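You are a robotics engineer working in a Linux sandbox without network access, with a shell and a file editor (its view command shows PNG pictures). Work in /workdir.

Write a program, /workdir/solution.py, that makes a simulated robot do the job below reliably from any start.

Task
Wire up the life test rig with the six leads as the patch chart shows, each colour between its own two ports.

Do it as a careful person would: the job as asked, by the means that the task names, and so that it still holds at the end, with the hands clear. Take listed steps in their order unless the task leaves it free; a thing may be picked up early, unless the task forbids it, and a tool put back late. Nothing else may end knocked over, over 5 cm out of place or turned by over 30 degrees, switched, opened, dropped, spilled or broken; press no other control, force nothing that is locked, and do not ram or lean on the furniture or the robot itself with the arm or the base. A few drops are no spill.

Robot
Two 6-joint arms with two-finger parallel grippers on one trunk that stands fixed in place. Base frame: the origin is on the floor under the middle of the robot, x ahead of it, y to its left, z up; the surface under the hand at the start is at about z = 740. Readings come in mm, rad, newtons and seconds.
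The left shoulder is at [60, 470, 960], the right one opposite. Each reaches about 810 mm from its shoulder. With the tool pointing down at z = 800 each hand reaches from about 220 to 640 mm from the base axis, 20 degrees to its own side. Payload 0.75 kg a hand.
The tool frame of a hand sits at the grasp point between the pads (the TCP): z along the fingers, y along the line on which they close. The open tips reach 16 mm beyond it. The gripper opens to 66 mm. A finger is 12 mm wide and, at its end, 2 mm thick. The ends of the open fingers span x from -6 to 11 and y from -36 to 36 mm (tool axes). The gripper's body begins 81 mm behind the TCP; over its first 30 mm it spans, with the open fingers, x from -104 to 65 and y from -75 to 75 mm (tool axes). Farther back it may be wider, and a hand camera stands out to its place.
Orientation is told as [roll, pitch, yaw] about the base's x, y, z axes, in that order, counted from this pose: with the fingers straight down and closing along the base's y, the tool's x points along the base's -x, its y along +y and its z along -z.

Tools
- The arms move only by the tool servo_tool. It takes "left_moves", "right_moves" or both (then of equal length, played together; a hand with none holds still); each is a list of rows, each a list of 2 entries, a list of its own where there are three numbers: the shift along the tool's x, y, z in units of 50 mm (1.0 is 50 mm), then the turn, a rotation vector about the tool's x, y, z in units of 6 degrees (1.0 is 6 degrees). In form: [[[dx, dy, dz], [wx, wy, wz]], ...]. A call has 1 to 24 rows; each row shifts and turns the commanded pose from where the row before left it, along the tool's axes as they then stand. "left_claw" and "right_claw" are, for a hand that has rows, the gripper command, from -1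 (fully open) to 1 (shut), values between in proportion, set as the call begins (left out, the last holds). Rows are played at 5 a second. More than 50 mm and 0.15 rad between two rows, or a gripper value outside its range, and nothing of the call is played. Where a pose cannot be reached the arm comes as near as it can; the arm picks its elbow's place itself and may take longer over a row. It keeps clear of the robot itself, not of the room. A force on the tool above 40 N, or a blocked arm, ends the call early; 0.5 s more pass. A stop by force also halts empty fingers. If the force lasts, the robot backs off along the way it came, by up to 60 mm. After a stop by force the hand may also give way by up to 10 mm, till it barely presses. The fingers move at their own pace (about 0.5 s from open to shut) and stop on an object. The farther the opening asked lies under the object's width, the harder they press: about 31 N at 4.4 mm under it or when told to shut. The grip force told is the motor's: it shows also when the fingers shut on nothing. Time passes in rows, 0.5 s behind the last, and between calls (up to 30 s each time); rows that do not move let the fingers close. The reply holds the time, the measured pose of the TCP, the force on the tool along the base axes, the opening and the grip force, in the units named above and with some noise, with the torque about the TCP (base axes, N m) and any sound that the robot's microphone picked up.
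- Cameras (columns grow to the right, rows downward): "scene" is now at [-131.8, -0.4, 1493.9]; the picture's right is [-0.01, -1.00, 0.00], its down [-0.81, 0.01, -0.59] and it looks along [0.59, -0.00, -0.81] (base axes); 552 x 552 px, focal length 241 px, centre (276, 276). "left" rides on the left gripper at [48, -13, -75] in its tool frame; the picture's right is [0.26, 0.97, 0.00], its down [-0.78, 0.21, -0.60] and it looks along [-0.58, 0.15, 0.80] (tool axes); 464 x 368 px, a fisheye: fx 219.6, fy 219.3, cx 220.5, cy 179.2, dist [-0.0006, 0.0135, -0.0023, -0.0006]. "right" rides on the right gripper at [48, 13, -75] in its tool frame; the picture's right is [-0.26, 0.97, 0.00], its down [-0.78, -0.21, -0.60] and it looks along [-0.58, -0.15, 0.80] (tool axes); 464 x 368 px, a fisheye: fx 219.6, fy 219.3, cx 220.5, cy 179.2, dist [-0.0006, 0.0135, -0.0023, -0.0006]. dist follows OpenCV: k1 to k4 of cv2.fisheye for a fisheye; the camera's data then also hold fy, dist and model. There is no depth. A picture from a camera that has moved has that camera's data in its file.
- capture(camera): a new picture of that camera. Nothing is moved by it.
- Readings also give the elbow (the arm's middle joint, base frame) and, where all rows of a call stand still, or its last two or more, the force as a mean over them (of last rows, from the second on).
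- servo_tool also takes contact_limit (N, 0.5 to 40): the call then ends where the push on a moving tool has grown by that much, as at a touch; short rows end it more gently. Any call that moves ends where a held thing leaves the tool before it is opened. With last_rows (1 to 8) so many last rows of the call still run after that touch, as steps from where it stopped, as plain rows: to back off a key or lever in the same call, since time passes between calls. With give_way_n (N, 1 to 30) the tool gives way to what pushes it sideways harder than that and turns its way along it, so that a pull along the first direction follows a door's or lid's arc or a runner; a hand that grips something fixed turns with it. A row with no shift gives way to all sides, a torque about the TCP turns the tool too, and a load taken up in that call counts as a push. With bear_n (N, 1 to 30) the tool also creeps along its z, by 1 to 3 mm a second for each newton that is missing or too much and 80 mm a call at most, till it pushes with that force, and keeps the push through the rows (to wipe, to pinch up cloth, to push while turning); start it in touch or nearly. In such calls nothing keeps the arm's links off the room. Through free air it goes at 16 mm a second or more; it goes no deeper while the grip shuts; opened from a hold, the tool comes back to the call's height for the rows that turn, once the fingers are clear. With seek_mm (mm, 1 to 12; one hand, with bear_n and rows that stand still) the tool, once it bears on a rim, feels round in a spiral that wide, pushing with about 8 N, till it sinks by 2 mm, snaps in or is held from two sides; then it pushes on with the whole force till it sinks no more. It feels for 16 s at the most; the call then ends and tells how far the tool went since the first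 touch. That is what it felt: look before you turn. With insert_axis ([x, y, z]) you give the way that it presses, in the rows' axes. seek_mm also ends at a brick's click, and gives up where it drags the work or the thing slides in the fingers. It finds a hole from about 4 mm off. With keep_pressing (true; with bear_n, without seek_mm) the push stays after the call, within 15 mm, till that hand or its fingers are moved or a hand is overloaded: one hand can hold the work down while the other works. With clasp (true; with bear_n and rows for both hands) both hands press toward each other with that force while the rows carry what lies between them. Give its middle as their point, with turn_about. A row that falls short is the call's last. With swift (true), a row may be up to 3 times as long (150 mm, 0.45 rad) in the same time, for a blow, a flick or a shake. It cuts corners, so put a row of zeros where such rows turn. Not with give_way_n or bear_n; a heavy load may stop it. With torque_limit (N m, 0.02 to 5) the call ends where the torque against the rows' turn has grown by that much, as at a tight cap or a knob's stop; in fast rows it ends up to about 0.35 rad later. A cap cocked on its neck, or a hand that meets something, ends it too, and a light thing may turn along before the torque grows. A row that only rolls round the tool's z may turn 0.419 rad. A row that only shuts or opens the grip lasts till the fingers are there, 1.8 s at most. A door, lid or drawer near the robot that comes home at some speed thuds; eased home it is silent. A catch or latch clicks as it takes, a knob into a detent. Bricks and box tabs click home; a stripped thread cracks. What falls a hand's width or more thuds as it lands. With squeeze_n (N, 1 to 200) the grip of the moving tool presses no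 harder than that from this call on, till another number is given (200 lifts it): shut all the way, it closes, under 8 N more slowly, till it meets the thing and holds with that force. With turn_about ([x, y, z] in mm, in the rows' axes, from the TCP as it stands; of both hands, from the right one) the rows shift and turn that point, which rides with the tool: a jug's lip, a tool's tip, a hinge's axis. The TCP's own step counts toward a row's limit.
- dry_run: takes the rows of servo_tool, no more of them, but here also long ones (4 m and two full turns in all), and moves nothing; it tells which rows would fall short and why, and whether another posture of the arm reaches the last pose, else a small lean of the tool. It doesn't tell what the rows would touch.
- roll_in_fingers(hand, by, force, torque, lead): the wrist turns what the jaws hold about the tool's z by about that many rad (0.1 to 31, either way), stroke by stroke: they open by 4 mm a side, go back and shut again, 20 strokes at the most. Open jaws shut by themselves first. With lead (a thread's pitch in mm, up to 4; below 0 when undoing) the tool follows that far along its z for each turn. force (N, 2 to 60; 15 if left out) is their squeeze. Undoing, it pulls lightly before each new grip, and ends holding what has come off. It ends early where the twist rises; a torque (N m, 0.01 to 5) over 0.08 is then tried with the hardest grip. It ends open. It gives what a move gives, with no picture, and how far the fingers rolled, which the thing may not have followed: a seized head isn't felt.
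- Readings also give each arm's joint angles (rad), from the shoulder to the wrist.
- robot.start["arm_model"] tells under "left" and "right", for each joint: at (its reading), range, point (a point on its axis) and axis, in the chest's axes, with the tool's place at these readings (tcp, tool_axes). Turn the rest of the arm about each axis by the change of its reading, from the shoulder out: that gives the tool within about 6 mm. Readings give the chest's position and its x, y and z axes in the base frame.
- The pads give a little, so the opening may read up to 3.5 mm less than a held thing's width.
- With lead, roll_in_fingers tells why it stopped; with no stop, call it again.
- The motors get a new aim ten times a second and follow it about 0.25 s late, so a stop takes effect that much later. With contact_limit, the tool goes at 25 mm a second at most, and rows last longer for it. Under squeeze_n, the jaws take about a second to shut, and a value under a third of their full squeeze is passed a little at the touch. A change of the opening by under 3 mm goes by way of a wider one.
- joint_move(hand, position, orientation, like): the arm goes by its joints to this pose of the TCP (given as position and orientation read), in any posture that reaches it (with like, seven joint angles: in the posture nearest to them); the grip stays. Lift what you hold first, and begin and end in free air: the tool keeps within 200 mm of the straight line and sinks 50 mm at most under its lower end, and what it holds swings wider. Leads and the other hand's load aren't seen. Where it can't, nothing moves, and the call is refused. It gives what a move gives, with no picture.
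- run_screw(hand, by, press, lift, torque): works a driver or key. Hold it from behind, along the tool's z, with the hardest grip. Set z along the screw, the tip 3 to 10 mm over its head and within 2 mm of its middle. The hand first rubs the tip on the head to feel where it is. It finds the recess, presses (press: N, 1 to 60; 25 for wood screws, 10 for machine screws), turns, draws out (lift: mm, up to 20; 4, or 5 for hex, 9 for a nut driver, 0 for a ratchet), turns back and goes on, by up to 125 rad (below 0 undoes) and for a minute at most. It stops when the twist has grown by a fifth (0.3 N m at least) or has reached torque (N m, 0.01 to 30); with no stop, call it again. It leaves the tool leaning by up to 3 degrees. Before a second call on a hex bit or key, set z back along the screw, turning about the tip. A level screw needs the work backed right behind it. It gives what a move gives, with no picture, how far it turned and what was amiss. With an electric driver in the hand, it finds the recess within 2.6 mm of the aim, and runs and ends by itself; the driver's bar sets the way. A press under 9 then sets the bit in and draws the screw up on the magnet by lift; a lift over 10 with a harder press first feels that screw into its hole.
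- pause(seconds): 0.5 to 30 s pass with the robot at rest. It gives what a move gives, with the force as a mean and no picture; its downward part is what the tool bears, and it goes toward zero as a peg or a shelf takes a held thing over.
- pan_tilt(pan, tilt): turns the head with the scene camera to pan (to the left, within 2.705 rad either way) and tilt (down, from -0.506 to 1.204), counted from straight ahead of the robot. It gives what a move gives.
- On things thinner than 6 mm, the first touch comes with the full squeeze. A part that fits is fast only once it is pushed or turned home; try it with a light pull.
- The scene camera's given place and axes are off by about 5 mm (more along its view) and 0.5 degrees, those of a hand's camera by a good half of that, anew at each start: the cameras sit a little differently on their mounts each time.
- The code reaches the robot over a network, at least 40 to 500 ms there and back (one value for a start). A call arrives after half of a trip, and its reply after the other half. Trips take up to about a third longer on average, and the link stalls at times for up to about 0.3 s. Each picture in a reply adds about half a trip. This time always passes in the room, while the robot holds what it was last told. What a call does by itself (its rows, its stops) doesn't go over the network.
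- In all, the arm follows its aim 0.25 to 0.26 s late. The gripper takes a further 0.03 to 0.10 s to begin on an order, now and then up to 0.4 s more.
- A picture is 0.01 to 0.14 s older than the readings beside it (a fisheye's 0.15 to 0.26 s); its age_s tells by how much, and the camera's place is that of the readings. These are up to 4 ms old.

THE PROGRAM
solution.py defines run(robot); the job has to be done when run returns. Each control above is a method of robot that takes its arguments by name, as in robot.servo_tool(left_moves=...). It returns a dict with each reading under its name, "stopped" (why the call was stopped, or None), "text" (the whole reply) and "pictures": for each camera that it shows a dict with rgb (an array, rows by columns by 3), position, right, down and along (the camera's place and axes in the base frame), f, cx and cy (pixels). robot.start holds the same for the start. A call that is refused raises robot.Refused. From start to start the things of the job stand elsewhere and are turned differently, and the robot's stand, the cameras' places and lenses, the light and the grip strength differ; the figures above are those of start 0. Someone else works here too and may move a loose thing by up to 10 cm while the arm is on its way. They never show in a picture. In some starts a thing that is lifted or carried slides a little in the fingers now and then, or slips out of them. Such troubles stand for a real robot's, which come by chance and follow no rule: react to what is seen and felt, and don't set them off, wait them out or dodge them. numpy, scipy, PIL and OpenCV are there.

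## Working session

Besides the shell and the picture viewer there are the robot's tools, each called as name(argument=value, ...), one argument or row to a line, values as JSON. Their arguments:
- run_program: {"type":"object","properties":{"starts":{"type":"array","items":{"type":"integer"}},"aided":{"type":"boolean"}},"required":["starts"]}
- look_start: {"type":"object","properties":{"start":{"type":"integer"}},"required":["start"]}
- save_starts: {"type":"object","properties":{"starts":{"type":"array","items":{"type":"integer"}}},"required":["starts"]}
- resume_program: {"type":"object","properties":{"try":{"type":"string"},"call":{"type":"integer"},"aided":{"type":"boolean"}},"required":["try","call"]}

Start 0 reads:
clock: 0.0
left_position: [280.2, 75.6, 1079.0]
left_orientation: [0.01, 0.007, -0.002]
left_ft_force: [-0.6, 0.4, -0.4]
left_ft_torque: [0.04, 0.01, 0.02]
left_opening: 66.1
left_grasp_force: 0.1
left_joint angles: [1.061, 0.353, 0.0, 1.023, 0.002, 1.777, 1.059]
left_elbow: [136.0, 332.0, 1220.4]
right_position: [354.0, -223.0, 1036.8]
right_orientation: [-0.004, 0.009, 0.003]
right_ft_force: [0.3, 0.5, 0.5]
right_ft_torque: [-0.02, 0.0, 0.02]
right_opening: 66.1
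right_grasp_force: 0.0
right_joint angles: [0.698, 0.091, 0.0, 1.536, 0.003, 1.524, 0.693]
right_elbow: [126.3, -412.7, 1253.1]
chest position: [0.0, -0.1, 959.9]
chest axes: [[1.0, -0.0002, 0.0], [0.0002, 1.0, 0.0], [0.0, 0.0, 1.0]]
head pan, tilt: [-0.007, 0.942]
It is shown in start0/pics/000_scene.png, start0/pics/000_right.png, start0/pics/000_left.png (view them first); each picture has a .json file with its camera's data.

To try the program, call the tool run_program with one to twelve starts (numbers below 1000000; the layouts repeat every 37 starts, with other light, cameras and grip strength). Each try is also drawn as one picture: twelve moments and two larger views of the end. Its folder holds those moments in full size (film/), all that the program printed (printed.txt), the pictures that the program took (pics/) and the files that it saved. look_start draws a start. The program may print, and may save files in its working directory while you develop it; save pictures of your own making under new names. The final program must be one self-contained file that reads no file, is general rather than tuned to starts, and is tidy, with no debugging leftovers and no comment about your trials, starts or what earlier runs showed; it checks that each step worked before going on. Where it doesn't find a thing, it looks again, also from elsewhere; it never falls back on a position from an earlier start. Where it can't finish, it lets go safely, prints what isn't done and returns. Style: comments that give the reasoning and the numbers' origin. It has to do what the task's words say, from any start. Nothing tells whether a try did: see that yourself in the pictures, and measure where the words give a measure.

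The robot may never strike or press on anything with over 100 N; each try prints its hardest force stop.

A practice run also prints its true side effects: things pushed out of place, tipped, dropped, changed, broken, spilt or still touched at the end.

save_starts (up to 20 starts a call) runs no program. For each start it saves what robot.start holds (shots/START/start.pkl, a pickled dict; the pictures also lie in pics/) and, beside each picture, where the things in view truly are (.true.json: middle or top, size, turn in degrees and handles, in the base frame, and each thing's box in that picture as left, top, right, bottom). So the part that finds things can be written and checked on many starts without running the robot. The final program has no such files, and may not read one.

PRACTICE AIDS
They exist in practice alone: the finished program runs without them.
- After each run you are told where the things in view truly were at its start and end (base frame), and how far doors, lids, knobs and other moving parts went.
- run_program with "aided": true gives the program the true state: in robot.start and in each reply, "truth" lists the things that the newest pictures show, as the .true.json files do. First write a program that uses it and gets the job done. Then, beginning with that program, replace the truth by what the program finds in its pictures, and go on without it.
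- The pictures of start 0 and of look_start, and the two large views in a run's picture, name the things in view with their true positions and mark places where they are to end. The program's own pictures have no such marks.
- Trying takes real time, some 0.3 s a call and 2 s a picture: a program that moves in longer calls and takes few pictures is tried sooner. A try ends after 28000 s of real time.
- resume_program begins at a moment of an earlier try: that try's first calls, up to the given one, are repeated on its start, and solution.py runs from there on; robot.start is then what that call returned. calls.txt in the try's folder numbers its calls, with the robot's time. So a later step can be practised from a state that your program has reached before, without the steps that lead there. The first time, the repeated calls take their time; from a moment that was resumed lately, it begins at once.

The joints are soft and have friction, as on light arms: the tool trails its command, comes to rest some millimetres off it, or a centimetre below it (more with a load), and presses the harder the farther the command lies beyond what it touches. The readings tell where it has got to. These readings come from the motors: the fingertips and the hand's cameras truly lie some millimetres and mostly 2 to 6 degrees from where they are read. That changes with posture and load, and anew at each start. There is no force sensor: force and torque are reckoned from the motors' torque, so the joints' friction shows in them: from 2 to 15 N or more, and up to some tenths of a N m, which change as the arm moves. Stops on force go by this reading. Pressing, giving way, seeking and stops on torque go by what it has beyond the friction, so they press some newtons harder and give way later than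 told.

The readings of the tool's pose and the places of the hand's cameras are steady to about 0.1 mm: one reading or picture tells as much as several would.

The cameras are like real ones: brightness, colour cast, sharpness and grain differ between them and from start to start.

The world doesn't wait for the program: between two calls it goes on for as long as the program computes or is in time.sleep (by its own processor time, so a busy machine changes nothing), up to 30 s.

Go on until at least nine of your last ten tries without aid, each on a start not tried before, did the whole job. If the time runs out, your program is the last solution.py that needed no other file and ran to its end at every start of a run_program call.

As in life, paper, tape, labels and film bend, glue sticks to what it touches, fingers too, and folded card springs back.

```bash
cd /workdir; ls -laR . | head -50; cat start0/pics/*.json; nproc; free -g; python3 -c "import cv2, scipy, numpy; print(cv2.__version__, scipy.__version__, numpy.__version__)"
```

```text
.:
total 16
drwxr-xr-x  4 agent agent 4096 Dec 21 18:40 .
drwxr-xr-x 22 root  root  4096 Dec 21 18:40 ..
drwxr-xr-x  2 agent agent 4096 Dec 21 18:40 pics
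drwxr-xr-x  3 agent agent 4096 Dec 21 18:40 start0

./pics:
total 8
drwxr-xr-x 2 agent agent 4096 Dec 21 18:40 .
drwxr-xr-x 4 agent agent 4096 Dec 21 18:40 ..

./start0:
total 12
drwxr-xr-x 3 agent agent 4096 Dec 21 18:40 .
drwxr-xr-x 4 agent agent 4096 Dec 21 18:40 ..
drwxr-xr-x 2 agent agent 4096 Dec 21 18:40 pics

./start0/pics:
total 856
drwxr-xr-x 2 agent agent   4096 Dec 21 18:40 .
drwxr-xr-x 3 agent agent   4096 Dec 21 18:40 ..
-rw-r--r-- 1 agent agent    273 Jan  1  1970 000_left.json
-rw-r--r-- 1 agent agent 231965 Jan  1  1970 000_left.png
-rw-r--r-- 1 agent agent    277 Jan  1  1970 000_right.json
-rw-r--r-- 1 agent agent 236229 Jan  1  1970 000_right.png
-rw-r--r-- 1 agent agent    194 Jan  1  1970 000_scene.json
-rw-r--r-- 1 agent agent 384046 Jan  1  1970 000_scene.png
{"position": [232.2, 61.0, 1154.3], "right": [-0.2533, 0.9674, 0.0115], "down": [0.7801, 0.1972, 0.5938], "along": [0.5721, 0.1593, -0.8045], "f": 219.6, "cx": 220.5, "cy": 179.2, "fy": 219.3, "dist": [-0.0006, 0.0135, -0.0023, -0.0006], "model": "fisheye", "age_s": 0.187}{"position": [307.1, -209.6, 1112.0], "right": [0.2542, 0.9672, -0.0064], "down": [0.7814, -0.2014, 0.5906], "along": [0.5699, -0.1551, -0.8069], "f": 219.6, "cx": 220.5, "cy": 179.2, "fy": 219.3, "dist": [-0.0006, 0.0135, -0.0023, -0.0006], "model": "fisheye", "age_s": 0.235}{"position": [-131.8, -0.4, 1493.9], "right": [-0.0064, -1.0, 0.0], "down": [-0.8094, 0.0052, -0.5872], "along": [0.5872, -0.0038, -0.8094], "f": 241.2, "cx": 276.0, "cy": 276.0, "age_s": 0.043}2
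               total        used        free      shared  buff/cache   available
Mem:               3           0           3           0           0           3
Swap:              0           0           0
4.12.0 1.16.1 2.3.5
```

View /workdir/start0/pics/000_scene.png

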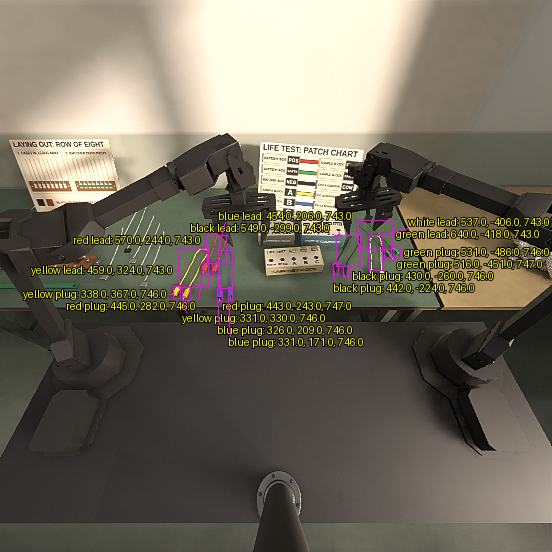

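View /workdir/start0/pics/000_right.png

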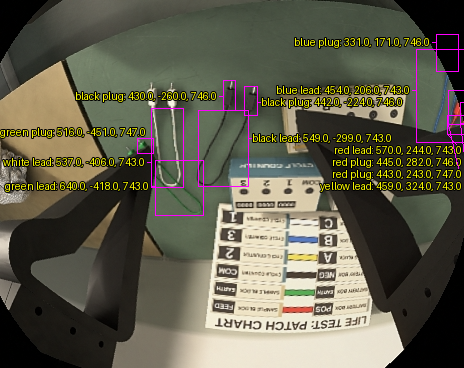

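View /workdir/start0/pics/000_left.png

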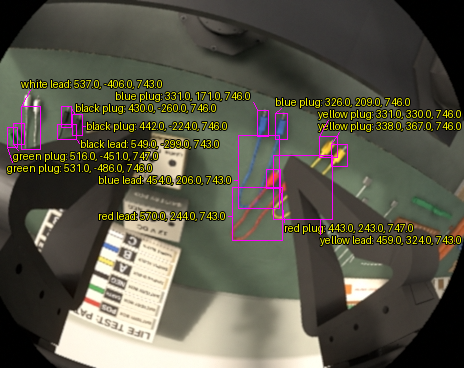

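save_starts(
  starts=[0,1,2,3,4,5,6,7,8,9,10,11],
)

```text
shots/0: start.pkl, pics/000_scene.true.json, pics/000_right.true.json, pics/000_left.true.json
shots/1: start.pkl, pics/000_scene.true.json, pics/000_right.true.json, pics/000_left.true.json
shots/2: start.pkl, pics/000_scene.true.json, pics/000_right.true.json, pics/000_left.true.json
shots/3: start.pkl, pics/000_scene.true.json, pics/000_right.true.json, pics/000_left.true.json
shots/4: start.pkl, pics/000_scene.true.json, pics/000_right.true.json, pics/000_left.true.json
shots/5: start.pkl, pics/000_scene.true.json, pics/000_right.true.json, pics/000_left.true.json
shots/6: start.pkl, pics/000_scene.true.json, pics/000_right.true.json, pics/000_left.true.json
shots/7: start.pkl, pics/000_scene.true.json, pics/000_right.true.json, pics/000_left.true.json
shots/8: start.pkl, pics/000_scene.true.json, pics/000_right.true.json, pics/000_left.true.json
shots/9: start.pkl, pics/000_scene.true.json, pics/000_right.true.json, pics/000_left.true.json
shots/10: start.pkl, pics/000_scene.true.json, pics/000_right.true.json, pics/000_left.true.json
shots/11: start.pkl, pics/000_scene.true.json, pics/000_right.true.json, pics/000_left.true.json
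```

```bash
cd /workdir; ls -R shots/0; cat shots/0/pics/000_scene.true.json; echo; python3 -c "
import pickle
d=pickle.load(open('shots/0/start.pkl','rb'))
for k,v in d.items():
    if k=='pictures':
        for c,p in v.items(): print(c,{a:(b if a!='rgb' else b.shape) for a,b in p.items()})
    else: print(k,repr(v))
"
```

```text
shots/0:
pics
start.pkl

shots/0/pics:
000_left.json
000_left.png
000_left.true.json
000_right.json
000_right.png
000_right.true.json
000_scene.json
000_scene.png
000_scene.true.json
{"time_s": 0.0, "things": [{"name": "red lead", "centre": [570.0, 244.0, 743.0], "corners": [[658.0, 246.0, 742.0], [470.0, 279.0, 746.0], [468.0, 239.0, 747.0], [656.0, 219.0, 742.0]], "top_z": 747.0, "box": [207, 235, 226, 263]}, {"name": "red plug", "centre": [445.0, 282.0, 746.0], "size": [13.0, 13.0, 54.0], "yaw": -98.0, "tilt": 90, "foot_top_z": [740.0, 753.0], "box": [202, 263, 208, 274]}, {"name": "red plug", "centre": [443.0, 243.0, 747.0], "size": [13.0, 13.0, 54.0], "yaw": -100.0, "tilt": 89, "foot_top_z": [740.0, 753.0], "box": [212, 263, 218, 275]}, {"name": "green lead", "centre": [640.0, -418.0, 743.0], "corners": [[726.0, -396.0, 742.0], [715.0, -371.0, 742.0], [539.0, -442.0, 747.0], [554.0, -476.0, 746.0]], "top_z": 747.0, "box": [358, 220, 392, 249]}, {"name": "green plug", "centre": [516.0, -451.0, 747.0], "size": [13.0, 13.0, 54.0], "yaw": -68.0, "tilt": 90, "foot_top_z": [740.0, 753.0], "box": [384, 249, 393, 259]}, {"name": "green plug", "centre": [531.0, -486.0, 746.0], "size": [13.0, 13.0, 54.0], "yaw": -67.0, "tilt": 90, "foot_top_z": [740.0, 753.0], "box": [391, 247, 400, 256]}, {"name": "black lead", "centre": [549.0, -299.0, 743.0], "corners": [[629.0, -331.0, 742.0], [466.0, -233.0, 746.0], [453.0, -269.0, 746.0], [619.0, -356.0, 742.0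]], "top_z": 747.0, "box": [336, 235, 360, 266]}, {"name": "black plug", "centre": [442.0, -224.0, 746.0], "size": [13.0, 13.0, 54.0], "yaw": -110.0, "tilt": 90, "foot_top_z": [740.0, 753.0], "box": [333, 263, 338, 274]}, {"name": "black plug", "centre": [430.0, -260.0, 746.0], "size": [13.0, 13.0, 54.0], "yaw": -110.0, "tilt": 90, "foot_top_z": [740.0, 753.0], "box": [343, 266, 348, 277]}, {"name": "yellow lead", "centre": [459.0, 324.0, 743.0], "corners": [[550.0, 319.0, 742.0], [363.0, 362.0, 746.0], [355.0, 325.0, 746.0], [542.0, 290.0, 742.0]], "top_z": 747.0, "box": [179, 248, 208, 287]}, {"name": "yellow plug", "centre": [338.0, 367.0, 746.0], "size": [13.0, 13.0, 54.0], "yaw": -101.0, "tilt": 90, "foot_top_z": [740.0, 753.0], "box": [173, 286, 180, 298]}, {"name": "yellow plug", "centre": [331.0, 330.0, 746.0], "size": [13.0, 13.0, 54.0], "yaw": -101.0, "tilt": 90, "foot_top_z": [740.0, 753.0], "box": [182, 287, 190, 300]}, {"name": "blue lead", "centre": [454.0, 206.0, 743.0], "corners": [[543.0, 199.0, 742.0], [536.0, 227.0, 742.0], [350.0, 213.0, 746.0], [356.0, 176.0, 746.0]], "top_z": 747.0, "box": [218, 250, 232, 288]}, {"name": "blue plug", "centre": [326.0, 209.0, 746.0], "size": [13.0, 13.0, 54.0], "yaw": -79.0, "tilt": 90, "foot_top_z": [740.0, 753.0], "box": [217, 288, 222, 301]}, {"name": "blue plug", "centre": [331.0, 171.0, 746.0], "size": [13.0, 13.0, 54.0], "yaw": -80.0, "tilt": 90, "foot_top_z": [740.0, 753.0], "box": [228, 287, 232, 300]}, {"name": "white lead", "centre": [537.0, -406.0, 743.0], "corners": [[625.0, -414.0, 742.0], [442.0, -364.0, 746.0], [433.0, -402.0, 746.0], [619.0, -440.0, 742.0]], "top_z": 747.0, "box": [369, 235, 382, 270]}]}
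stopped None
text 'clock: 0.0\nleft_position: [280.2, 75.6, 1079.0]\nleft_orientation: [0.01, 0.007, -0.002]\nleft_ft_force: [-0.6, 0.4, -0.4]\nleft_ft_torque: [0.04, 0.01, 0.02]\nleft_opening: 66.1\nleft_grasp_force: 0.1\nleft_joint angles: [1.061, 0.353, 0.0, 1.023, 0.002, 1.777, 1.059]\nleft_elbow: [136.0, 332.0, 1220.4]\nright_position: [354.0, -223.0, 1036.8]\nright_orientation: [-0.004, 0.009, 0.003]\nright_ft_force: [0.3, 0.5, 0.5]\nright_ft_torque: [-0.02, 0.0, 0.02]\nright_opening: 66.1\nright_grasp_force: 0.0\nright_joint angles: [0.698, 0.091, 0.0, 1.536, 0.003, 1.524, 0.693]\nright_elbow: [126.3, -412.7, 1253.1]\nchest position: [0.0, -0.1, 959.9]\nchest axes: [[1.0, -0.0002, 0.0], [0.0002, 1.0, 0.0], [0.0, 0.0, 1.0]]\nhead pan, tilt: [-0.007, 0.942]'
clock 0.0
left_position [280.2, 75.6, 1079.0]
left_orientation [0.01, 0.007, -0.002]
left_ft_force [-0.6, 0.4, -0.4]
left_ft_torque [0.04, 0.01, 0.02]
left_opening 66.1
left_grasp_force 0.1
left_joint angles [1.061, 0.353, 0.0, 1.023, 0.002, 1.777, 1.059]
left_elbow [136.0, 332.0, 1220.4]
right_position [354.0, -223.0, 1036.8]
right_orientation [-0.004, 0.009, 0.003]
right_ft_force [0.3, 0.5, 0.5]
right_ft_torque [-0.02, 0.0, 0.02]
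right_opening 66.1
right_grasp_force 0.0
right_joint angles [0.698, 0.091, 0.0, 1.536, 0.003, 1.524, 0.693]
right_elbow [126.3, -412.7, 1253.1]
chest position [0.0, -0.1, 959.9]
chest axes [[1.0, -0.0002, 0.0], [0.0002, 1.0, 0.0], [0.0, 0.0, 1.0]]
head pan, tilt [-0.007, 0.942]
scene {'position': array([-1.3180e+02, -4.0000e-01,  1.4939e+03]), 'right': array([-0.0064, -1.    ,  0.    ]), 'down': array([-0.8094,  0.0052, -0.5872]), 'along': array([ 0.5872, -0.0038, -0.8094]), 'f': 241.2, 'cx': 276.0, 'cy': 276.0, 'age_s': 0.043, 'rgb': (552, 552, 3)}
right {'position': array([ 307.1, -209.6, 1112. ]), 'right': array([ 0.2542,  0.9672, -0.0064]), 'down': array([ 0.7814, -0.2014,  0.5906]), 'along': array([ 0.5699, -0.1551, -0.8069]), 'f': 219.6, 'cx': 220.5, 'cy': 179.2, 'fy': 219.3, 'dist': array([-0.0006,  0.0135, -0.0023, -0.0006]), 'model': 'fisheye', 'age_s': 0.235, 'rgb': (368, 464, 3)}
left {'position': array([ 232.2,   61. , 1154.3]), 'right': array([-0.2533,  0.9674,  0.0115]), 'down': array([0.7801, 0.1972, 0.5938]), 'along': array([ 0.5721,  0.1593, -0.8045]), 'f': 219.6, 'cx': 220.5, 'cy': 179.2, 'fy': 219.3, 'dist': array([-0.0006,  0.0135, -0.0023, -0.0006]), 'model': 'fisheye', 'age_s': 0.187, 'rgb': (368, 464, 3)}
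arm_model {'left': {'at': [1.06116, 0.35325, 0.0, 1.02346, 0.00105, 1.77727, 1.05872], 'range': [[-3.05433, 3.05433], [-1.81514, 1.22173], [0.0, 0.0], [0.03491, 3.10669], [-3.05433, 3.05433], [-1.8326, 2.19911], [-3.05433, 3.05433]], 'point': [[60.0, 470.0, -48.1], [60.0, 470.0, 0.0], [60.0, 470.0, 0.0], [137.9, 330.6, 260.9], [233.6, 159.3, 299.4], [281.5, 73.7, 318.7], [280.8, 74.7, 214.0]], 'axis': [[0.0, 0.0, -1.0], [0.8729, 0.4879, 0.0], [0.0, 0.0, 0.0], [0.8729, 0.4879, 0.0], [-0.4787, 0.8565, -0.1929], [0.873, 0.4877, -0.0011], [0.007, -0.0102, 0.9999]], 'slides': [False, False, False, False, False, False, False], 'tcp': [280.2, 75.7, 119.0], 'tool_axes': [[-1.0, 0.0019, 0.0062], [0.0019, 0.9999, 0.0102], [-0.0062, 0.0102, -0.9999]]}, 'right': {'at': [0.69761, 0.09093, 0.0, 1.53659, 0.00332, 1.5242, 0.69377], 'range': [[-3.05433, 3.05433], [-1.81514, 1.22173], [0.0, 0.0], [0.03491, 3.10669], [-3.05433, 3.05433], [-1.8326, 2.19911], [-3.05433, 3.05433]], 'point': [[60.0, -470.0, -48.0], [60.0, -470.0, 0.0], [60.0, -470.0, 0.0], [126.3, -414.4, 293.4], [279.3, -286.2, 282.0], [355.9, -222.0, 276.4], [354.8, -222.4, 171.7]], 'axis': [[0.0, 0.0, 1.0], [-0.6423, 0.7664, 0.0], [0.0, 0.0, 0.0], [-0.6423, 0.7664, 0.0], [0.7652, 0.6413, -0.0566], [-0.6422, 0.7665, 0.0033], [-0.0098, -0.0039, -0.9999]], 'slides': [False, False, False, False, False, False, False], 'tcp': [354.0, -222.8, 76.7], 'tool_axes': [[-1.0, -0.0029, 0.009], [-0.0029, 1.0, -0.0039], [-0.009, -0.0039, -1.0]]}}
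```

```bash
cd /workdir; mkdir -p v; cat > crop.py <<'E'
import sys
from PIL import Image
f,x0,y0,x1,y1,s=sys.argv[1],*map(int,sys.argv[2:7])
im=Image.open(f).crop((x0,y0,x1,y1)); im=im.resize((im.width*s,im.height*s),Image.BICUBIC); im.save(sys.argv[7] if len(sys.argv)>7 else 'v/c.png')
E
python3 crop.py shots/0/pics/000_scene.png 150 120 420 320 5 v/a.png
python3 -c "
from PIL import Image
W=Image.new('RGB',(1800,1400))
for i in range(1,13):
    im=Image.open(f'shots/{i%12}/pics/000_scene.png').crop((126,120,426,295+20)).resize((600,390),Image.BICUBIC)
    W.paste(im,(((i-1)%3)*600,((i-1)//3)*350))
W.save('v/b.png')
"
python3 crop.py shots/0/pics/000_right.png 0 0 464 368 3 v/c.png
```

```text
(no output)
```

View /workdir/v/a.png

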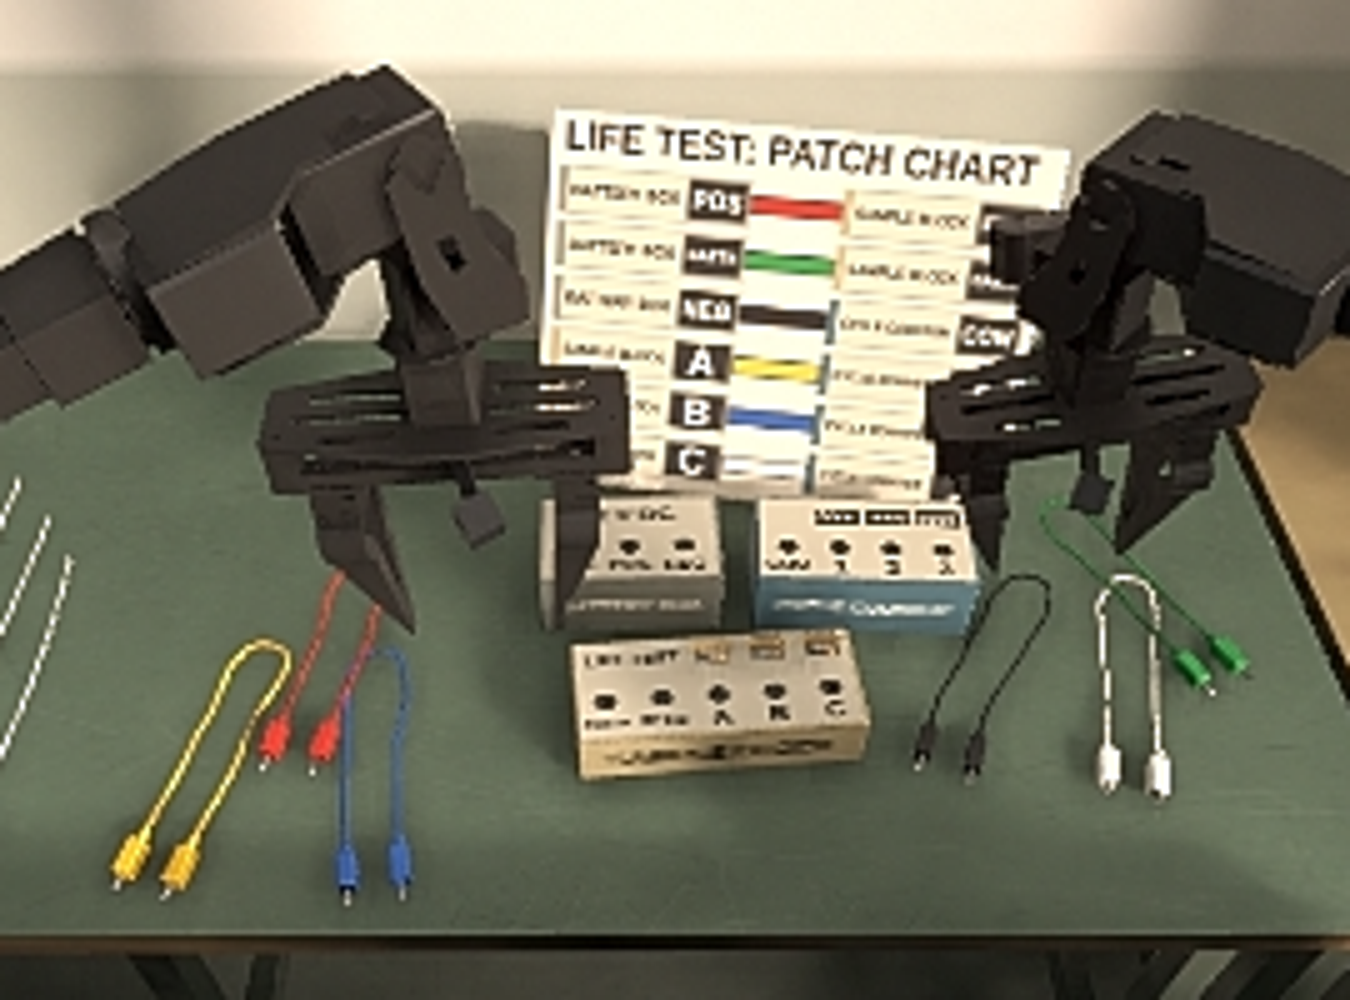

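View /workdir/v/b.png

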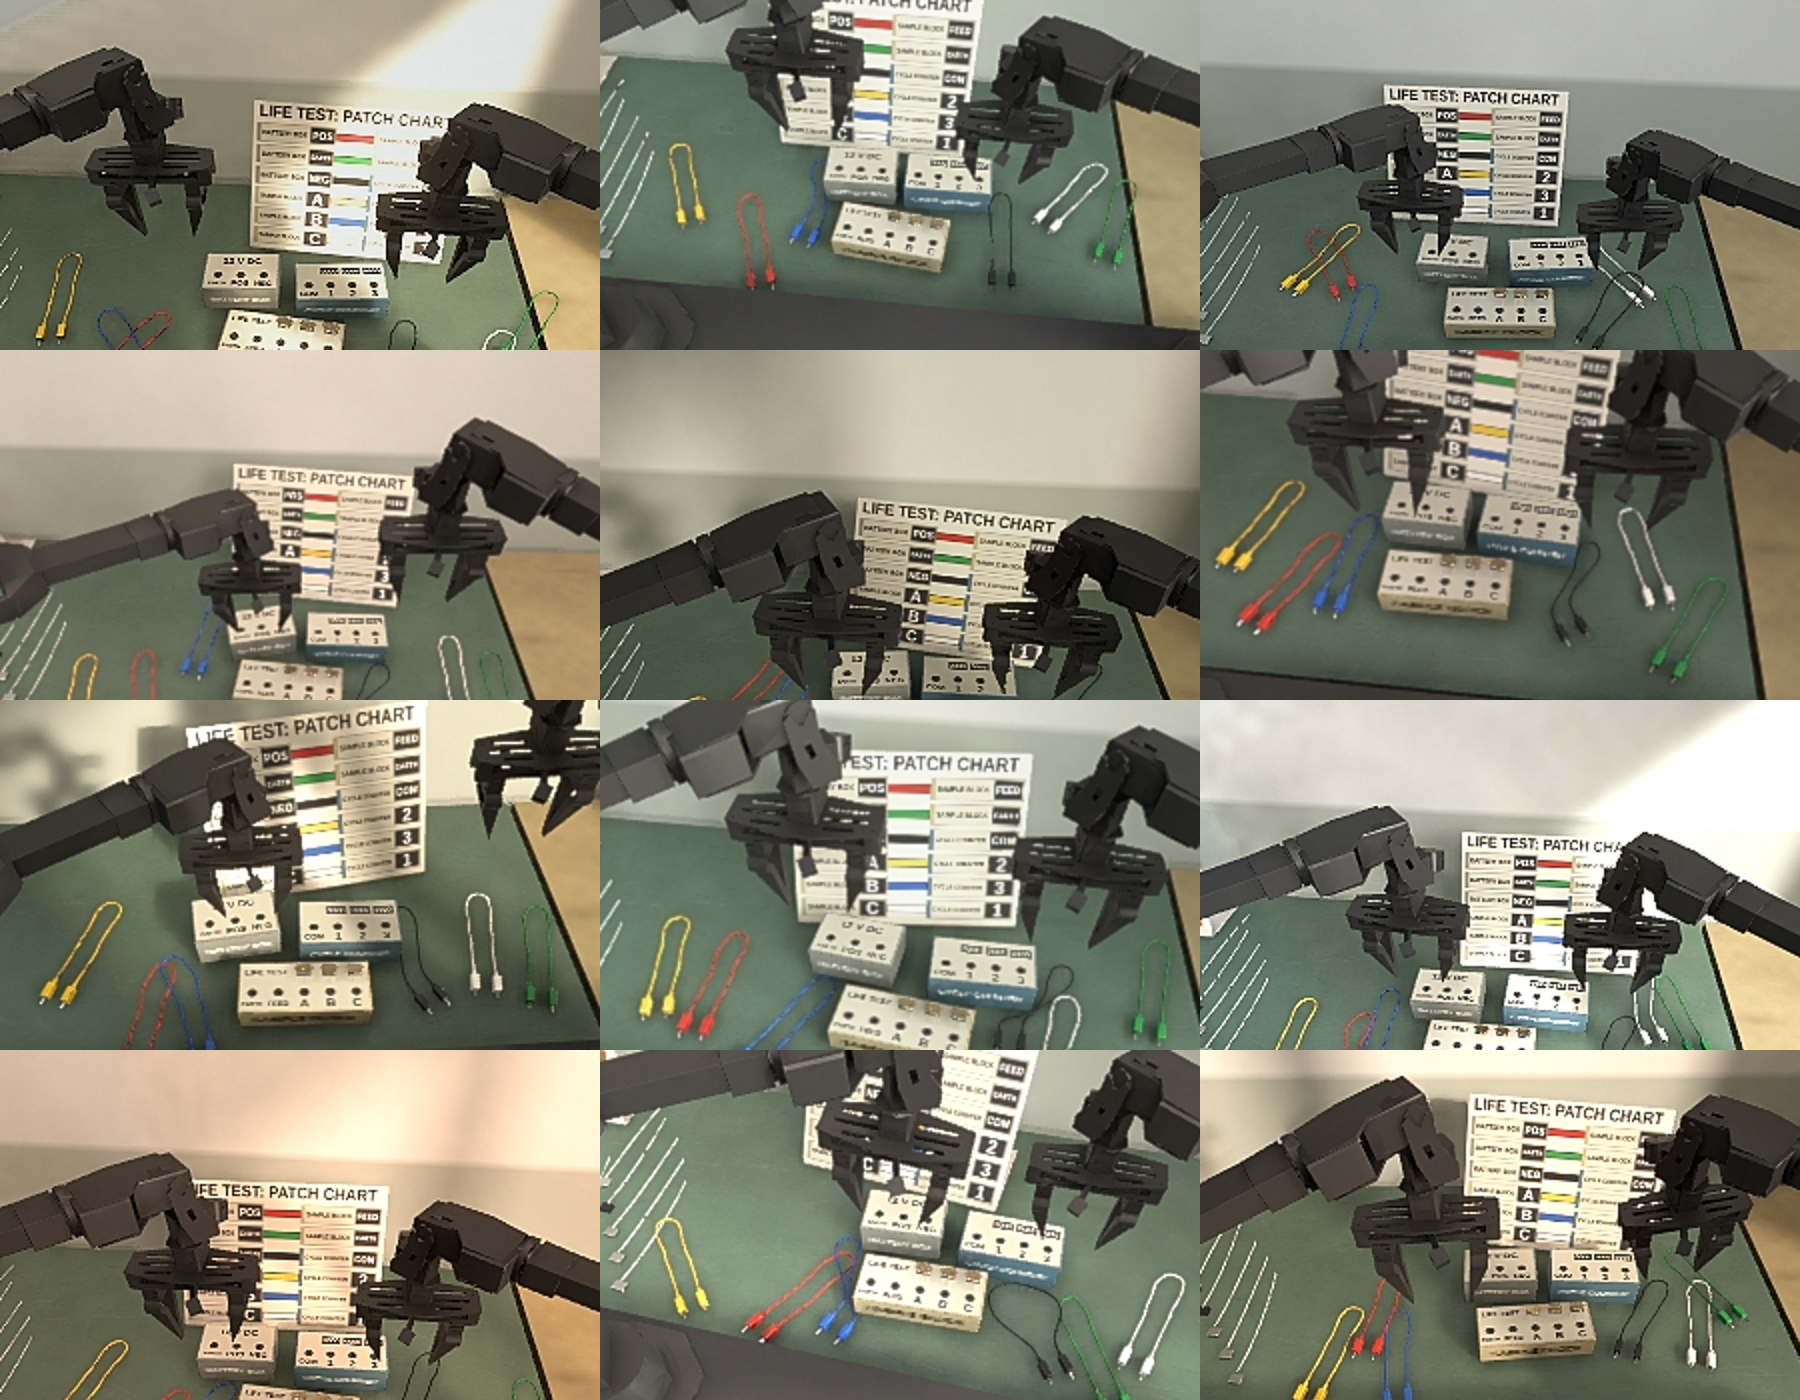

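View /workdir/v/c.png

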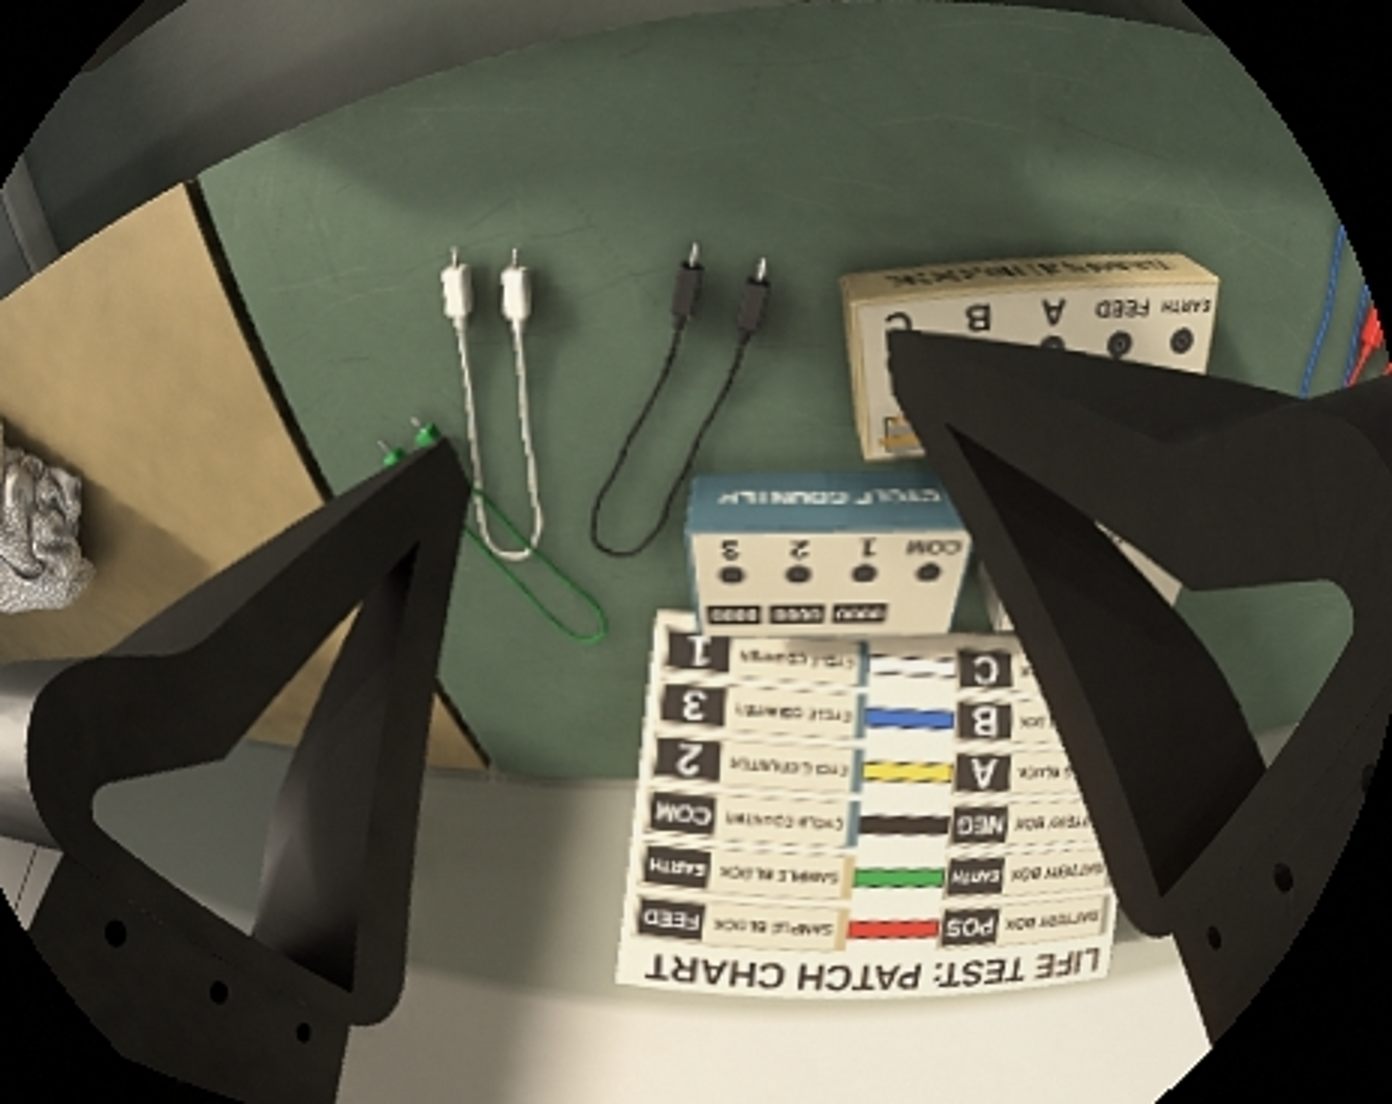

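save_starts(
  starts=[12,13,14,15,16,17,18,19,20,21,22,23,24],
)

```text
shots/12: start.pkl, pics/000_scene.true.json, pics/000_right.true.json, pics/000_left.true.json
shots/13: start.pkl, pics/000_scene.true.json, pics/000_right.true.json, pics/000_left.true.json
shots/14: start.pkl, pics/000_scene.true.json, pics/000_right.true.json, pics/000_left.true.json
shots/15: start.pkl, pics/000_scene.true.json, pics/000_right.true.json, pics/000_left.true.json
shots/16: start.pkl, pics/000_scene.true.json, pics/000_right.true.json, pics/000_left.true.json
shots/17: start.pkl, pics/000_scene.true.json, pics/000_right.true.json, pics/000_left.true.json
shots/18: start.pkl, pics/000_scene.true.json, pics/000_right.true.json, pics/000_left.true.json
shots/19: start.pkl, pics/000_scene.true.json, pics/000_right.true.json, pics/000_left.true.json
shots/20: start.pkl, pics/000_scene.true.json, pics/000_right.true.json, pics/000_left.true.json
shots/21: start.pkl, pics/000_scene.true.json, pics/000_right.true.json, pics/000_left.true.json
shots/22: start.pkl, pics/000_scene.true.json, pics/000_right.true.json, pics/000_left.true.json
shots/23: start.pkl, pics/000_scene.true.json, pics/000_right.true.json, pics/000_left.true.json
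shots/24: start.pkl, pics/000_scene.true.json, pics/000_right.true.json, pics/000_left.true.json
```

```bash
cd /workdir; python3 -c "
import json,glob
names=set()
for s in range(25):
    T={}
    for c in ('scene','left','right'):
        for t in json.load(open(f'shots/{s}/pics/000_{c}.true.json'))['things']:
            names.add(t['name'])
            if 'plug' in t['name']: T[(t['name'],tuple(t['centre']))]=t
    print(s,' | '.join(f\"{k[0][:3]} {int(k[1][0])},{int(k[1][1])},{int(k[1][2])} {int(t['yaw'])}\" for k,t in sorted(T.items())))
print(names)
"
python3 -c "
import pickle,numpy as np
for s in range(25):
    d=pickle.load(open(f'shots/{s}/start.pkl','rb'))
    p=d['pictures']
    print(s,d['left_position'],d['right_position'],d['chest position'],p['scene']['position'],p['scene']['f'],p['left']['f'],p['left']['cx'],d['head pan, tilt'],p['scene']['rgb'].shape,p['left']['rgb'].shape,d['arm_model']['left']['point'][1])
"
```

```text
0 bla 430,-260,746 -110 | bla 442,-224,746 -110 | blu 326,209,746 -79 | blu 331,171,746 -80 | gre 516,-451,747 -68 | gre 531,-486,746 -67 | red 443,243,747 -100 | red 445,282,746 -98 | yel 331,330,746 -101 | yel 338,367,746 -101
1 bla 250,-149,746 -91 | bla 251,-111,746 -91 | blu 263,310,747 -51 | blu 288,279,746 -59 | gre 369,-372,746 -124 | gre 390,-340,747 -125 | red 246,391,746 -116 | red 262,426,746 -114 | yel 378,530,746 -79 | yel 385,493,746 -79
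2 bla 293,-131,746 -90 | bla 294,-169,746 -90 | blu 351,236,746 -105 | blu 361,272,746 -105 | gre 365,-380,746 -109 | gre 377,-344,746 -109 | red 239,336,746 -69 | red 253,301,746 -69 | yel 373,519,746 -64 | yel 389,485,746 -64
3 bla 381,-146,746 -120 | bla 400,-114,746 -120 | blu 277,352,746 -74 | blu 288,315,746 -74 | gre 331,-328,746 -74 | gre 341,-364,746 -74 | red 466,420,746 -54 | whi 502,-230,746 -54 | yel 473,498,747 -110 | yel 484,533,746 -115
4 bla 248,-111,746 -53 | bla 271,-141,746 -53 | blu 421,239,746 -96 | blu 425,276,746 -96 | gre 280,-418,746 -95 | gre 283,-380,746 -95 | red 249,349,746 -76 | red 258,312,746 -76 | yel 230,488,746 -80 | yel 237,450,746 -80
5 bla 480,-239,746 -127 | bla 503,-209,746 -127 | blu 362,280,746 -101 | blu 369,317,746 -101 | gre 315,-400,746 -86 | gre 317,-438,746 -86 | red 456,361,746 -113 | red 471,396,746 -113 | yel 289,446,746 -95 | yel 293,483,746 -95
6 bla 354,-56,746 -61 | bla 373,-89,746 -61 | blu 372,331,746 -95 | blu 375,369,746 -95 | gre 302,-247,746 -118 | gre 320,-213,746 -118 | red 320,447,746 -111 | red 334,482,746 -111 | yel 443,531,746 -104 | yel 452,568,746 -104
7 bla 307,-231,746 -64 | bla 324,-265,746 -64 | blu 219,154,746 -75 | blu 239,130,746 -81 | gre 300,-454,746 -105 | gre 310,-418,746 -105 | red 201,239,746 -99 | red 208,277,746 -100 | yel 359,381,746 -108 | yel 371,417,746 -108
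8 bla 374,-120,746 -93 | bla 376,-82,746 -93 | blu 267,294,746 -115 | blu 283,328,746 -115 | gre 428,-349,746 -102 | gre 436,-312,746 -102 | red 337,400,746 -91 | red 338,438,746 -91 | yel 362,516,746 -77 | yel 370,479,746 -77
9 bla 314,-124,746 -123 | bla 335,-92,746 -123 | blu 330,352,746 -88 | blu 331,314,746 -88 | gre 440,-318,746 -77 | gre 448,-356,746 -77 | red 248,383,746 -117 | red 265,417,746 -117 | yel 277,534,746 -88 | yel 278,496,746 -88
10 bla 371,-153,746 -110 | bla 384,-117,746 -110 | blu 256,264,746 -114 | blu 271,299,746 -114 | gre 312,-383,746 -101 | gre 312,-344,746 -95 | red 230,361,746 -116 | red 247,395,746 -116 | yel 335,476,746 -101 | yel 343,513,746 -101
11 bla 282,-124,746 -59 | bla 301,-157,746 -59 | blu 272,220,746 -110 | blu 285,255,746 -110 | gre 236,-222,746 -65 | gre 252,-257,746 -65 | red 240,343,746 -117 | red 257,377,746 -117 | yel 256,515,746 -51 | yel 279,485,746 -51
12 bla 460,-49,746 -63 | bla 477,-83,746 -63 | blu 349,245,746 -100 | blu 356,282,746 -100 | gre 342,-247,746 -81 | gre 349,-285,746 -78 | red 353,447,746 -106 | red 364,483,746 -106 | yel 489,466,746 -93 | yel 491,504,746 -93
13 bla 420,-318,746 -103 | bla 428,-281,746 -103 | blu 233,169,746 -52 | blu 256,139,746 -52 | gre 296,-535,746 -105 | gre 306,-498,746 -105 | red 327,286,746 -82 | red 332,248,746 -82 | yel 435,404,746 -86 | yel 438,366,746 -86
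14 bla 285,-217,746 -115 | bla 302,-183,746 -116 | blu 442,261,746 -80 | blu 448,224,746 -80 | gre 456,-392,746 -124 | gre 477,-360,746 -124 | red 288,269,746 -115 | red 304,304,746 -115 | yel 324,410,746 -111 | yel 338,446,746 -111
15 bla 296,-84,746 -57 | bla 316,-116,746 -57 | blu 278,221,746 -101 | blu 285,258,746 -101 | gre 314,-342,746 -93 | gre 316,-304,746 -93 | red 283,366,746 -82 | red 288,328,746 -82 | yel 312,462,746 -105 | yel 322,499,746 -105
16 bla 500,-77,746 -96 | bla 504,-40,746 -96 | blu 390,300,746 -98 | blu 395,338,746 -98 | gre 436,-311,746 -96 | gre 440,-273,746 -96 | red 359,434,746 -103 | red 367,471,746 -103 | yel 460,545,746 -128 | yel 483,575,746 -128
17 bla 434,-158,746 -93 | bla 436,-120,746 -93 | blu 338,244,746 -110 | blu 351,280,746 -110 | gre 277,-288,746 -124 | gre 299,-256,746 -124 | red 492,361,746 -93 | red 494,399,746 -93 | yel 302,371,746 -117 | yel 319,405,746 -117
18 bla 333,-220,746 -56 | bla 355,-252,746 -56 | blu 436,237,746 -129 | blu 460,267,746 -129 | gre 374,-426,746 -72 | gre 383,-463,746 -70 | red 287,309,746 -103 | red 296,346,746 -103 | yel 365,416,746 -88 | yel 367,378,746 -88
19 bla 479,-277,746 -120 | bla 498,-244,746 -120 | blu 332,225,746 -108 | blu 344,261,746 -108 | gre 472,-462,746 -97 | gre 477,-424,746 -97 | red 324,299,746 -91 | red 325,337,746 -91 | yel 454,379,746 -96 | yel 458,416,746 -96
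20 bla 427,-162,746 -50 | bla 451,-191,746 -50 | blu 322,244,746 -107 | blu 333,281,746 -107 | gre 305,-279,746 -92 | gre 310,-240,746 -84 | red 365,343,746 -103 | red 373,380,746 -103 | yel 297,464,746 -70 | yel 310,428,746 -70
21 bla 247,-306,746 -92 | bla 248,-268,746 -92 | blu 434,204,747 -116 | blu 455,237,746 -119 | gre 280,-456,746 -96 | gre 284,-418,746 -96 | red 234,198,746 -96 | red 238,236,746 -95 | yel 274,331,746 -87 | yel 276,293,746 -87
22 bla 460,-252,746 -54 | bla 483,-283,746 -54 | blu 340,132,746 -55 | blu 362,101,746 -55 | gre 288,-445,746 -81 | gre 294,-483,746 -81 | red 405,333,746 -83 | red 407,295,746 -82 | yel 501,411,747 -120 | yel 509,446,746 -115
23 bla 387,-178,746 -126 | bla 409,-147,746 -126 | blu 387,234,746 -93 | blu 389,272,746 -93 | gre 414,-340,746 -85 | gre 417,-378,746 -85 | red 252,369,746 -113 | red 267,404,746 -113 | yel 299,514,746 -59 | yel 319,482,746 -59
24 bla 289,-174,746 -82 | bla 294,-211,746 -82 | blu 397,193,746 -116 | blu 413,227,746 -116 | gre 315,-462,746 -98 | gre 321,-424,746 -98 | red 291,219,746 -83 | red 295,182,746 -83 | yel 332,411,746 -111 | yel 345,447,746 -111
{'blue plug', 'white lead', 'blue lead', 'yellow plug', 'white plug', 'green lead', 'red plug', 'black lead', 'yellow lead', 'red lead', 'black plug', 'green plug'}
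0 [280.2, 75.6, 1079.0] [354.0, -223.0, 1036.8] [0.0, -0.1, 959.9] [-1.3180e+02 -4.0000e-01  1.4939e+03] 241.2 219.6 220.5 [-0.007, 0.942] (552, 552, 3) (368, 464, 3) [60.0, 470.0, 0.0]
1 [359.8, 214.2, 1059.6] [326.2, -138.7, 1034.7] [-0.1, 0.0, 960.1] [-129.5    5.5 1497.2] 240.7 219.6 220.5 [0.072, 0.901] (552, 552, 3) (368, 464, 3) [60.0, 470.0, 0.0]
2 [310.2, 172.6, 1080.0] [338.5, -103.9, 987.1] [0.0, 0.0, 960.0] [-144.9    6.1 1481. ] 216.6 219.6 220.5 [0.099, 1.131] (552, 552, 3) (368, 464, 3) [60.0, 470.0, 0.0]
3 [378.0, 178.4, 988.8] [393.1, -140.9, 967.6] [0.1, 0.2, 960.0] [-130.3    7.  1496.3] 225.2 219.6 220.5 [0.091, 0.913] (552, 552, 3) (368, 464, 3) [60.0, 470.0, 0.0]
4 [341.9, 90.9, 991.2] [316.7, -158.7, 1091.8] [-0.3, 0.0, 960.1] [-130.     3.  1496.4] 208.9 219.6 220.5 [0.038, 0.911] (552, 552, 3) (368, 464, 3) [60.0, 470.0, 0.0]
5 [270.6, 105.7, 1075.0] [327.1, -135.9, 1037.7] [-0.0, 0.1, 960.2] [-123.     5.6 1507.2] 255.9 219.6 220.5 [0.066, 0.778] (552, 552, 3) (368, 464, 3) [60.0, 470.0, 0.0]
6 [308.1, 175.6, 1063.8] [341.1, -95.4, 1032.4] [-0.0, 0.1, 960.0] [-139.1    7.8 1486.5] 262.5 219.6 220.5 [0.115, 1.047] (552, 552, 3) (368, 464, 3) [60.0, 470.0, 0.0]
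7 [350.5, 47.4, 966.4] [361.0, -294.1, 1070.4] [0.1, 0.0, 960.2] [-137.4   -3.7 1487.7] 253.9 219.6 220.5 [-0.052, 1.03] (552, 552, 3) (368, 464, 3) [60.0, 470.0, 0.0]
8 [312.6, 167.6, 1087.4] [335.8, -112.6, 1042.8] [-0.1, -0.1, 960.0] [-132.4   10.5 1494.2] 270.7 219.6 220.5 [0.14, 0.941] (552, 552, 3) (368, 464, 3) [60.0, 470.0, 0.0]
9 [307.4, 177.3, 1062.6] [340.3, -96.7, 1030.4] [0.1, -0.0, 960.0] [-127.6    8.8 1500.2] 219.7 219.6 220.5 [0.11, 0.862] (552, 552, 3) (368, 464, 3) [60.0, 470.0, 0.0]
10 [311.4, 169.0, 1053.4] [338.7, -102.2, 1001.4] [0.2, -0.1, 959.9] [-127.     7.2 1500.8] 241.2 219.6 220.5 [0.089, 0.855] (552, 552, 3) (368, 464, 3) [60.0, 470.0, 0.0]
11 [260.7, 126.7, 1073.1] [343.2, -85.5, 996.8] [-0.0, 0.1, 960.1] [-142.4   16.1 1484.6] 252.5 219.6 220.5 [0.244, 1.073] (552, 552, 3) (368, 464, 3) [60.0, 470.0, 0.0]
12 [388.4, 294.7, 1091.2] [347.9, -62.3, 966.0] [-0.0, 0.0, 960.0] [-139.6   16.6 1487.5] 212.9 219.6 220.5 [0.243, 1.033] (552, 552, 3) (368, 464, 3) [60.0, 470.0, 0.0]
13 [351.3, 46.1, 1004.0] [372.9, -401.9, 1044.6] [0.1, -0.1, 959.9] [-139.1  -11.6 1486.9] 256.2 219.6 220.5 [-0.169, 1.04] (552, 552, 3) (368, 464, 3) [60.0, 470.0, 0.0]
14 [277.5, 84.8, 1071.3] [329.3, -129.4, 1016.4] [0.1, 0.1, 960.1] [-1.3240e+02 -5.0000e-01  1.4932e+03] 277.9 219.6 220.5 [-0.007, 0.953] (552, 552, 3) (368, 464, 3) [60.0, 470.0, 0.0]
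15 [329.9, 128.8, 1012.7] [315.4, -161.3, 1048.9] [0.0, 0.1, 960.0] [-140.1    8.9 1485.5] 242.2 219.6 220.5 [0.133, 1.061] (552, 552, 3) (368, 464, 3) [60.0, 470.0, 0.0]
16 [382.8, 246.9, 1036.9] [335.9, -111.5, 1008.4] [-0.0, -0.2, 960.0] [-139.1   10.  1486.7] 286.4 219.6 220.5 [0.145, 1.045] (552, 552, 3) (368, 464, 3) [60.0, 470.0, 0.0]
17 [381.0, 172.6, 988.1] [276.0, -88.7, 1075.7] [-0.1, 0.2, 960.0] [-128.6    6.  1498.6] 234.3 219.6 220.5 [0.077, 0.883] (552, 552, 3) (368, 464, 3) [60.0, 470.0, 0.0]
18 [350.2, 50.7, 1012.2] [373.9, -302.6, 1096.3] [-0.0, 0.0, 960.1] [-139.5   -5.1 1485.8] 254.5 219.6 220.5 [-0.075, 1.058] (552, 552, 3) (368, 464, 3) [60.0, 470.0, 0.0]
19 [349.2, 58.2, 965.5] [479.0, -363.0, 991.0] [-0.1, -0.1, 960.1] [-132.6   -2.9 1493. ] 281.9 219.6 220.5 [-0.038, 0.956] (552, 552, 3) (368, 464, 3) [60.0, 470.0, 0.0]
20 [272.8, 99.0, 1078.7] [330.3, -127.0, 1014.4] [0.0, -0.0, 959.9] [-122.9   11.1 1508.3] 208.2 219.6 220.5 [0.133, 0.764] (552, 552, 3) (368, 464, 3) [60.0, 470.0, 0.0]
21 [343.0, 85.5, 966.2] [459.2, -349.2, 1019.1] [0.2, -0.2, 959.9] [-132.4   -8.6 1493.8] 261.0 219.6 220.5 [-0.113, 0.944] (552, 552, 3) (368, 464, 3) [60.0, 470.0, 0.0]
22 [349.8, 53.9, 1000.8] [366.9, -304.5, 1064.2] [-0.0, -0.2, 960.1] [-133.9   -4.7 1491.7] 266.1 219.6 220.5 [-0.065, 0.974] (552, 552, 3) (368, 464, 3) [60.0, 470.0, 0.0]
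23 [369.8, 195.4, 1030.9] [278.5, -81.3, 1078.5] [0.1, -0.2, 960.0] [-135.3   12.8 1491.1] 264.5 219.6 220.5 [0.176, 0.981] (552, 552, 3) (368, 464, 3) [60.0, 470.0, 0.0]
24 [334.9, 116.1, 1046.1] [350.0, -228.6, 1058.0] [-0.1, 0.0, 959.9] [-1.3620e+02 -8.0000e-01  1.4889e+03] 257.8 219.6 220.5 [-0.012, 1.012] (552, 552, 3) (368, 464, 3) [60.0, 470.0, 0.0]
```

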